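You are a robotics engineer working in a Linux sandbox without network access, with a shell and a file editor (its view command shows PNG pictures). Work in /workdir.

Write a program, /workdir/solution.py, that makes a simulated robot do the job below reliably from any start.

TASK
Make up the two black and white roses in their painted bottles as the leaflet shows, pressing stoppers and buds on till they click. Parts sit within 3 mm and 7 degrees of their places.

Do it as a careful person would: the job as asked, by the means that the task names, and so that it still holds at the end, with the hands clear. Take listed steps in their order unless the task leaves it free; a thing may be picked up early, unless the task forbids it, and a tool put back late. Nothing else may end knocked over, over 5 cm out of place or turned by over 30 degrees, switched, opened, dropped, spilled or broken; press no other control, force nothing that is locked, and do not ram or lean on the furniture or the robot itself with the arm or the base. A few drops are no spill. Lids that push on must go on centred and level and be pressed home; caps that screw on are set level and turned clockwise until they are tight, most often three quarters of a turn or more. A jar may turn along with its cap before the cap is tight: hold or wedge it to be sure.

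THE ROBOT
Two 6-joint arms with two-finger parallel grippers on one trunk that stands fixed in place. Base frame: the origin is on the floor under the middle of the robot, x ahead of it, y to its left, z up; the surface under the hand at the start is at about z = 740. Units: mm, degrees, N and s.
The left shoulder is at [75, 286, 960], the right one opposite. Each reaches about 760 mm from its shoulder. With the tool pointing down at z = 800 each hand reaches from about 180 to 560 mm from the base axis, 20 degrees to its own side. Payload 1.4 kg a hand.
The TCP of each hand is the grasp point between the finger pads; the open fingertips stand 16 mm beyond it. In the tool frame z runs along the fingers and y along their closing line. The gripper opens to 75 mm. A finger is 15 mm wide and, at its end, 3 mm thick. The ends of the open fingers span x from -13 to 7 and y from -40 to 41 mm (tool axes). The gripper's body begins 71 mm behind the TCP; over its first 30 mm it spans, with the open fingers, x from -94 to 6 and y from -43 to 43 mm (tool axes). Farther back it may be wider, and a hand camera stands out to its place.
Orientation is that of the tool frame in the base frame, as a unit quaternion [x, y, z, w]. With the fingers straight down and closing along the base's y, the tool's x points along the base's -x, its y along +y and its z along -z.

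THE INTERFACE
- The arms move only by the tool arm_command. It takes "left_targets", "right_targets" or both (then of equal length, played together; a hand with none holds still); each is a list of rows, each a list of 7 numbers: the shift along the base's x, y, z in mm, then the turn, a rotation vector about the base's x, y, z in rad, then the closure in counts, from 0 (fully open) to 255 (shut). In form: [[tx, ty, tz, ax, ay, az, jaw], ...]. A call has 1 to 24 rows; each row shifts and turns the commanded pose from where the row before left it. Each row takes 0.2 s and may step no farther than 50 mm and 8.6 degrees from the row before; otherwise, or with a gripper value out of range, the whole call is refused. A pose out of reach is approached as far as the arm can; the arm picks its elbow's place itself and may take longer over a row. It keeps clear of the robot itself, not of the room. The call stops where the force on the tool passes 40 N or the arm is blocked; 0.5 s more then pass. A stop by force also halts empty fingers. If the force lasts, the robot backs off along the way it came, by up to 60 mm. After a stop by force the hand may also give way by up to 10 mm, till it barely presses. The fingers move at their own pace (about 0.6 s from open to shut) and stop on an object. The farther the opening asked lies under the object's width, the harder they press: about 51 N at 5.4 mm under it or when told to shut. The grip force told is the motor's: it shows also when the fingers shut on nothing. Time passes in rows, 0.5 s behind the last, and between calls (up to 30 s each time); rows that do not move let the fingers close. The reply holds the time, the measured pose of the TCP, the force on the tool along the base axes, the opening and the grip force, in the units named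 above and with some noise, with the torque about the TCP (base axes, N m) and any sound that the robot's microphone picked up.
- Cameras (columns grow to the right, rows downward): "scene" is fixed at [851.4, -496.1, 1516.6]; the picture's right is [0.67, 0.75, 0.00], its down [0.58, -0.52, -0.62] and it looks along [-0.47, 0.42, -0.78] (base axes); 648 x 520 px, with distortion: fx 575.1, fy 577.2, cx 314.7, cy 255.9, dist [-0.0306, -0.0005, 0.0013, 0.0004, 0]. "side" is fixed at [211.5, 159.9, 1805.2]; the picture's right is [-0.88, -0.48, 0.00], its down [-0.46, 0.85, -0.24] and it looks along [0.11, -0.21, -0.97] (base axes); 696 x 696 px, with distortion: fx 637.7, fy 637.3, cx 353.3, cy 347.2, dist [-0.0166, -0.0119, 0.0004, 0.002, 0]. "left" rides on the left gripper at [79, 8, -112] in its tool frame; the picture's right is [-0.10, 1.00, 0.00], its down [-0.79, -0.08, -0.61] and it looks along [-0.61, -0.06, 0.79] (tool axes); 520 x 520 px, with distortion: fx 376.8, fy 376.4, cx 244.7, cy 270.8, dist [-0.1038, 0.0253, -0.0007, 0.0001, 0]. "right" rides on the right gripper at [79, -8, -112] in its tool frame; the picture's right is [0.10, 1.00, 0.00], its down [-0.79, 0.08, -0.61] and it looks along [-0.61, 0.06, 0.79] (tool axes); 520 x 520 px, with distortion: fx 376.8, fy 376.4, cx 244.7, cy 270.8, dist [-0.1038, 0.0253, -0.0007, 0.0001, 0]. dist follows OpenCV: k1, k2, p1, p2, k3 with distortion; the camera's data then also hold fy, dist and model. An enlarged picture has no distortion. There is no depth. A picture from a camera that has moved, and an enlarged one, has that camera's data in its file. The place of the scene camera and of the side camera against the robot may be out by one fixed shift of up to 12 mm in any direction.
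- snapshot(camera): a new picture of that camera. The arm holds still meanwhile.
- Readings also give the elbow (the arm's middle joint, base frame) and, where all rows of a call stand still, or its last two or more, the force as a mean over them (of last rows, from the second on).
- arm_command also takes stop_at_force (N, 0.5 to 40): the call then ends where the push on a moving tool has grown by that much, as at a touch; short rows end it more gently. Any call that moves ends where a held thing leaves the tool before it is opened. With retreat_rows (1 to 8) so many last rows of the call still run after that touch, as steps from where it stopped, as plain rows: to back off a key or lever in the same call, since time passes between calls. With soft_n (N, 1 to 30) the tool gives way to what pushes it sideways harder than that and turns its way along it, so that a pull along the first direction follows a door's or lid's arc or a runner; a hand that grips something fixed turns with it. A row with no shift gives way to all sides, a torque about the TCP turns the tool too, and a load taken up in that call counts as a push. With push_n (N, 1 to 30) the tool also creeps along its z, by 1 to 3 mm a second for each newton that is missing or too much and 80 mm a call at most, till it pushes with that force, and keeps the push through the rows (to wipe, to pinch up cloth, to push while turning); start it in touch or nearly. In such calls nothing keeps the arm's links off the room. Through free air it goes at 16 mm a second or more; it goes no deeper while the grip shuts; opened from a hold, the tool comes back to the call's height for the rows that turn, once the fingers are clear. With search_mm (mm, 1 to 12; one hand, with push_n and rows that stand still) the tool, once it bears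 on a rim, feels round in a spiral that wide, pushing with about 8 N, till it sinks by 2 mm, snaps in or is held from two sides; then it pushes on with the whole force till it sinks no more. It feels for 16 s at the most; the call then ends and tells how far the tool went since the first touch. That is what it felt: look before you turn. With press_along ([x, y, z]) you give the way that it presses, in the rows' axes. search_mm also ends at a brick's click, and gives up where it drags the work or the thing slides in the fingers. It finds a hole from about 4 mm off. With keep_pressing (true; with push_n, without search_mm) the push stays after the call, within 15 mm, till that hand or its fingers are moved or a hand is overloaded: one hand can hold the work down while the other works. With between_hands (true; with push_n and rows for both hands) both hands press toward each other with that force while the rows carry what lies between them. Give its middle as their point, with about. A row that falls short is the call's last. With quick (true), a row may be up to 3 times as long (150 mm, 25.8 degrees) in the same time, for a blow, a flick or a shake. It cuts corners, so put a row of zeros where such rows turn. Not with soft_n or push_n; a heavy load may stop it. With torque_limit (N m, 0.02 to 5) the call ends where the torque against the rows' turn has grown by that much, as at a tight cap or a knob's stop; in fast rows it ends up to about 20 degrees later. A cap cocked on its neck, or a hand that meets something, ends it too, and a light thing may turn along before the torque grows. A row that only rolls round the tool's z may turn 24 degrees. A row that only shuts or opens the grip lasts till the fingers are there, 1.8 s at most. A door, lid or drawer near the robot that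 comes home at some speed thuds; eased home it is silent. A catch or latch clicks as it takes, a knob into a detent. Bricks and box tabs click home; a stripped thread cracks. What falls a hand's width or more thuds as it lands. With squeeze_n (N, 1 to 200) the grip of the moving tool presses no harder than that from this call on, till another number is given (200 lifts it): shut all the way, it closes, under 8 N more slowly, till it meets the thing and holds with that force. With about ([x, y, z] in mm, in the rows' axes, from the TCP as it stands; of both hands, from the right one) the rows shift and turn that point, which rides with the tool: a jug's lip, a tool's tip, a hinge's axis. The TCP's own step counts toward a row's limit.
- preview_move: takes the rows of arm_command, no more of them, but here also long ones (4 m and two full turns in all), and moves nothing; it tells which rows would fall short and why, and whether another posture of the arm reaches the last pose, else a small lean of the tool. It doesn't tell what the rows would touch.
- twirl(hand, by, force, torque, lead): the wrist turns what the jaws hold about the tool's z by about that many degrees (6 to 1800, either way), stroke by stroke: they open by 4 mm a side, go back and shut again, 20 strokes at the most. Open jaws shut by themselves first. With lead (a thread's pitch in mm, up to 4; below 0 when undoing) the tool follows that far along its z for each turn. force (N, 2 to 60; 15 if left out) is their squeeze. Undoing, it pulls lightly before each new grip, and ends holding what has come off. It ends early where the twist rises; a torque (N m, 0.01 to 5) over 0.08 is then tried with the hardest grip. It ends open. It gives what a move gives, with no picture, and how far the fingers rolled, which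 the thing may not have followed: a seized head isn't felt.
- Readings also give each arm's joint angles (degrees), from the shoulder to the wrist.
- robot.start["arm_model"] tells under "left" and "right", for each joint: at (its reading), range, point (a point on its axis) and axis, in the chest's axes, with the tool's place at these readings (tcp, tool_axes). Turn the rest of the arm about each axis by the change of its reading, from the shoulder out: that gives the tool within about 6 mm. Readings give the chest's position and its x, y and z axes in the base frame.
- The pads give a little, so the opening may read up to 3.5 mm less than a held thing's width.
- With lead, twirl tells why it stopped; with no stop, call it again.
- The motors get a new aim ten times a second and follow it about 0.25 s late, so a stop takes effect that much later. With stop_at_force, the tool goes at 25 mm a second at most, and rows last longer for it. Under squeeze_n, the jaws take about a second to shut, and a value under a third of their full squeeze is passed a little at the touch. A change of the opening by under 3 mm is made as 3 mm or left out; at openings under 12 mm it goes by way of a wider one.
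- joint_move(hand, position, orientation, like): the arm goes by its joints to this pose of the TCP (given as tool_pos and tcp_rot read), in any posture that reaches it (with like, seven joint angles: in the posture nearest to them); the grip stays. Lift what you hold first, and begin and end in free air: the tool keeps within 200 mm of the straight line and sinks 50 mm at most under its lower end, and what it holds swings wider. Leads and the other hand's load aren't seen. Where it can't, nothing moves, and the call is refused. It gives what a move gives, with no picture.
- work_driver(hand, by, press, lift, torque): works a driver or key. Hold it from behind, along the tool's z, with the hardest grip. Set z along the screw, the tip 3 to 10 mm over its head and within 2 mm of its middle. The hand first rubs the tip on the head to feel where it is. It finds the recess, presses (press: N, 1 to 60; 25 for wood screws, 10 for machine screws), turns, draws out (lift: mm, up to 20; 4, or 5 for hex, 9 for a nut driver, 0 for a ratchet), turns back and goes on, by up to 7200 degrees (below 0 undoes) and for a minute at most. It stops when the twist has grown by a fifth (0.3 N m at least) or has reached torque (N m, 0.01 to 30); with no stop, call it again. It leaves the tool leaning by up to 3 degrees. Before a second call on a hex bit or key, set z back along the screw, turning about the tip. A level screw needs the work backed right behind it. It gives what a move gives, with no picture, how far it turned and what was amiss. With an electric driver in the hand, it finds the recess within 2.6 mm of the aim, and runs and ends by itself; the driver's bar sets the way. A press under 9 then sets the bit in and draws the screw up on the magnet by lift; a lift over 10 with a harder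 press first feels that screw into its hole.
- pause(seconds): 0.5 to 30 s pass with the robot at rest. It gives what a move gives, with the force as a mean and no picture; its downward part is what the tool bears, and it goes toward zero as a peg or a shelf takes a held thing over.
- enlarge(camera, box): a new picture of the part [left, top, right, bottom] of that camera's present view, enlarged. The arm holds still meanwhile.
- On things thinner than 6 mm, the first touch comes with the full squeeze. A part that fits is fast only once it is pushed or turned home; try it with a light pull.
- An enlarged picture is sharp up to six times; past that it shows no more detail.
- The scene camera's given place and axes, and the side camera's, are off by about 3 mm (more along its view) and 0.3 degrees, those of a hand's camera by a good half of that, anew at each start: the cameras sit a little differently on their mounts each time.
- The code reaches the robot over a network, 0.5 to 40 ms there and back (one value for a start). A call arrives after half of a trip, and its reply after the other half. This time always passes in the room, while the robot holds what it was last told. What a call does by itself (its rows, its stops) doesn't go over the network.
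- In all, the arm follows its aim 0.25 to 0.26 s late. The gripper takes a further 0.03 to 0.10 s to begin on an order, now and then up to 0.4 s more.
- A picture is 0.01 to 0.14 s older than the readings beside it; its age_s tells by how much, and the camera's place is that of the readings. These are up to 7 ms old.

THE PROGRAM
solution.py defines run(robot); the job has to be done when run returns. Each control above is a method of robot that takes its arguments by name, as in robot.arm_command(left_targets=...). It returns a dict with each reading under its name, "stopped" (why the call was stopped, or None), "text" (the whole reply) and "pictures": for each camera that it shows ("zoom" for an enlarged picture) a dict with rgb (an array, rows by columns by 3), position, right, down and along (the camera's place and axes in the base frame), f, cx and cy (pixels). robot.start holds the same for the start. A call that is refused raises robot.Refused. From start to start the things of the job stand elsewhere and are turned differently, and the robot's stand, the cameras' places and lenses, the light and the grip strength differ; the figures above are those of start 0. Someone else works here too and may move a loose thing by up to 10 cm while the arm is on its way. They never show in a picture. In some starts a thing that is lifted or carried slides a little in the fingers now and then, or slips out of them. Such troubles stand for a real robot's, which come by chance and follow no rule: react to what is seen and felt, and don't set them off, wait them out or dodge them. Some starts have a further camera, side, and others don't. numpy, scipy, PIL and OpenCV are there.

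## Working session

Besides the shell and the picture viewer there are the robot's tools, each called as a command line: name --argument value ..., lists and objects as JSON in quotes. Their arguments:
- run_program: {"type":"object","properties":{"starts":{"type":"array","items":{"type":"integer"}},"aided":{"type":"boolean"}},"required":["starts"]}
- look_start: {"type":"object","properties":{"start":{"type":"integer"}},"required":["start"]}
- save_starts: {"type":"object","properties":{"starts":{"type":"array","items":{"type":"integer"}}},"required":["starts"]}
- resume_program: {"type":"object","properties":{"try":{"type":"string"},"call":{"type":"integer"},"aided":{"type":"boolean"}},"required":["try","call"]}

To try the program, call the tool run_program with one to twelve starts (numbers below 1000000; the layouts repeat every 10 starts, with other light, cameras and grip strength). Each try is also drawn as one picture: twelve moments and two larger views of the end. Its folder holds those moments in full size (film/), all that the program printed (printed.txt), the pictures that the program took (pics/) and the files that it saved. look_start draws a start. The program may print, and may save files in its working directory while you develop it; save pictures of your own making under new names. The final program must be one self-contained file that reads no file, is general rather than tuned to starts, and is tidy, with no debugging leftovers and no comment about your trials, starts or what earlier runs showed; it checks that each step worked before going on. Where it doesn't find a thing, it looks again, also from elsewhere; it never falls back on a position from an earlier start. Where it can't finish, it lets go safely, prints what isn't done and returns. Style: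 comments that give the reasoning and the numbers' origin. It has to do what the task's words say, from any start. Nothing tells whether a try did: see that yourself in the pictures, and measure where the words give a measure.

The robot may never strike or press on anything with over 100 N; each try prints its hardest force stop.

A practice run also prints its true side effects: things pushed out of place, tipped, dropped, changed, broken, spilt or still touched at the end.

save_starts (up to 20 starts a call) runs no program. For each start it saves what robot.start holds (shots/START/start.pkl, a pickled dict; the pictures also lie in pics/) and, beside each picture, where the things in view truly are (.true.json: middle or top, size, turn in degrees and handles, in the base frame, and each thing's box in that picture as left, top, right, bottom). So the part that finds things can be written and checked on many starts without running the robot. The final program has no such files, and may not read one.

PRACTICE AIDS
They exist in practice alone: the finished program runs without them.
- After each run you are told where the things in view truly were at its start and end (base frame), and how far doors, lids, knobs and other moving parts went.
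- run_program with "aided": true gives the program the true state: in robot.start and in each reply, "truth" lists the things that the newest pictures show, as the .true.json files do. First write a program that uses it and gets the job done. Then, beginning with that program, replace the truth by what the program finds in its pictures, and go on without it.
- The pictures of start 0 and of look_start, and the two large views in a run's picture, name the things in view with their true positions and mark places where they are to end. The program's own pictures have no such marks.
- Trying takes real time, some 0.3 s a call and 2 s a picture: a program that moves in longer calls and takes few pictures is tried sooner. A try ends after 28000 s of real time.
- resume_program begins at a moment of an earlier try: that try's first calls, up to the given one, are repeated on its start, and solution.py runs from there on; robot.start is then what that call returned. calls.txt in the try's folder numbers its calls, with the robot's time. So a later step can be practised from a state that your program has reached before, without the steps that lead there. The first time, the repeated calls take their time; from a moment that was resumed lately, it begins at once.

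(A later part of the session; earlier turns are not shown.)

View /workdir/tmp/a.png

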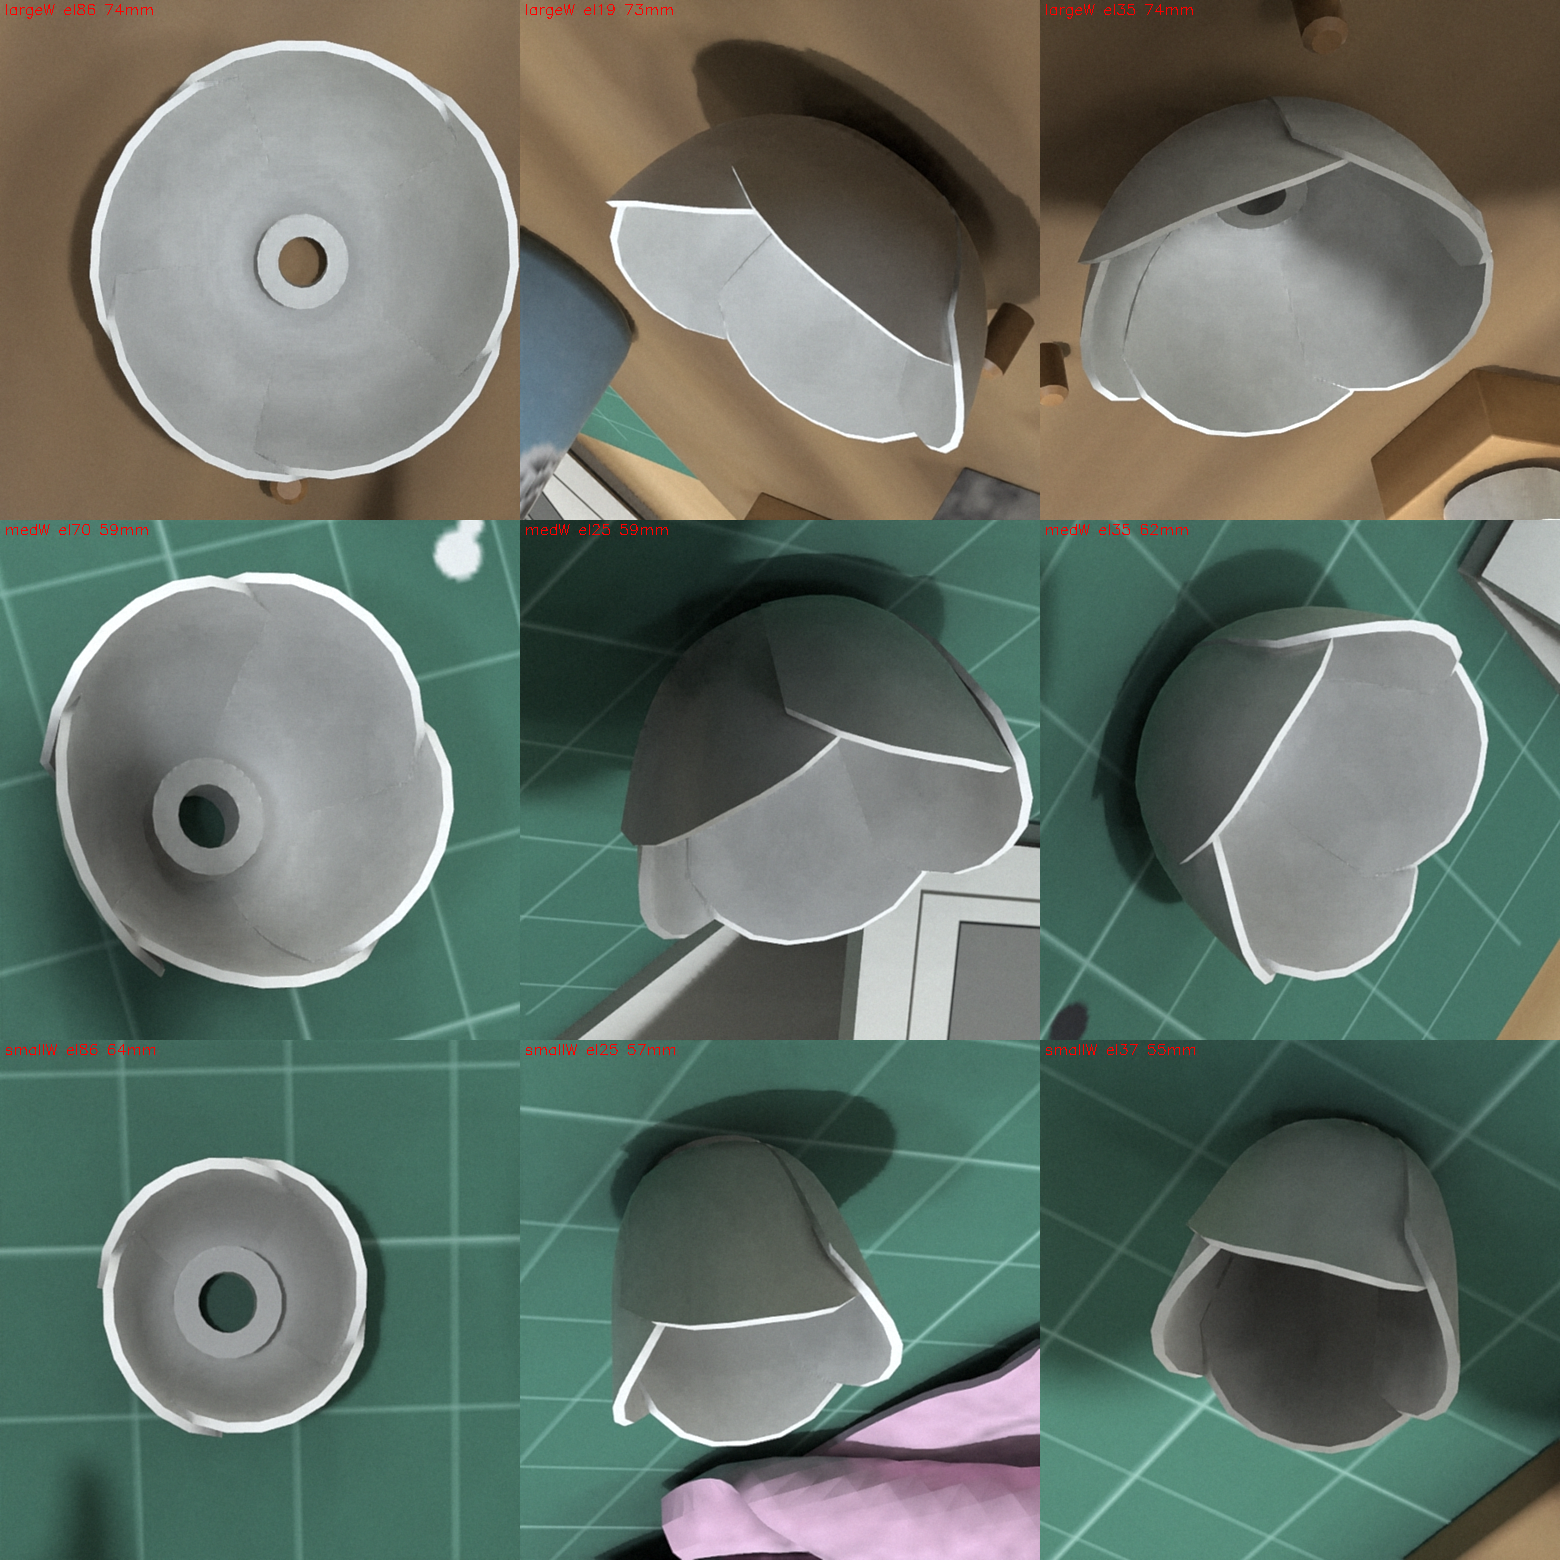

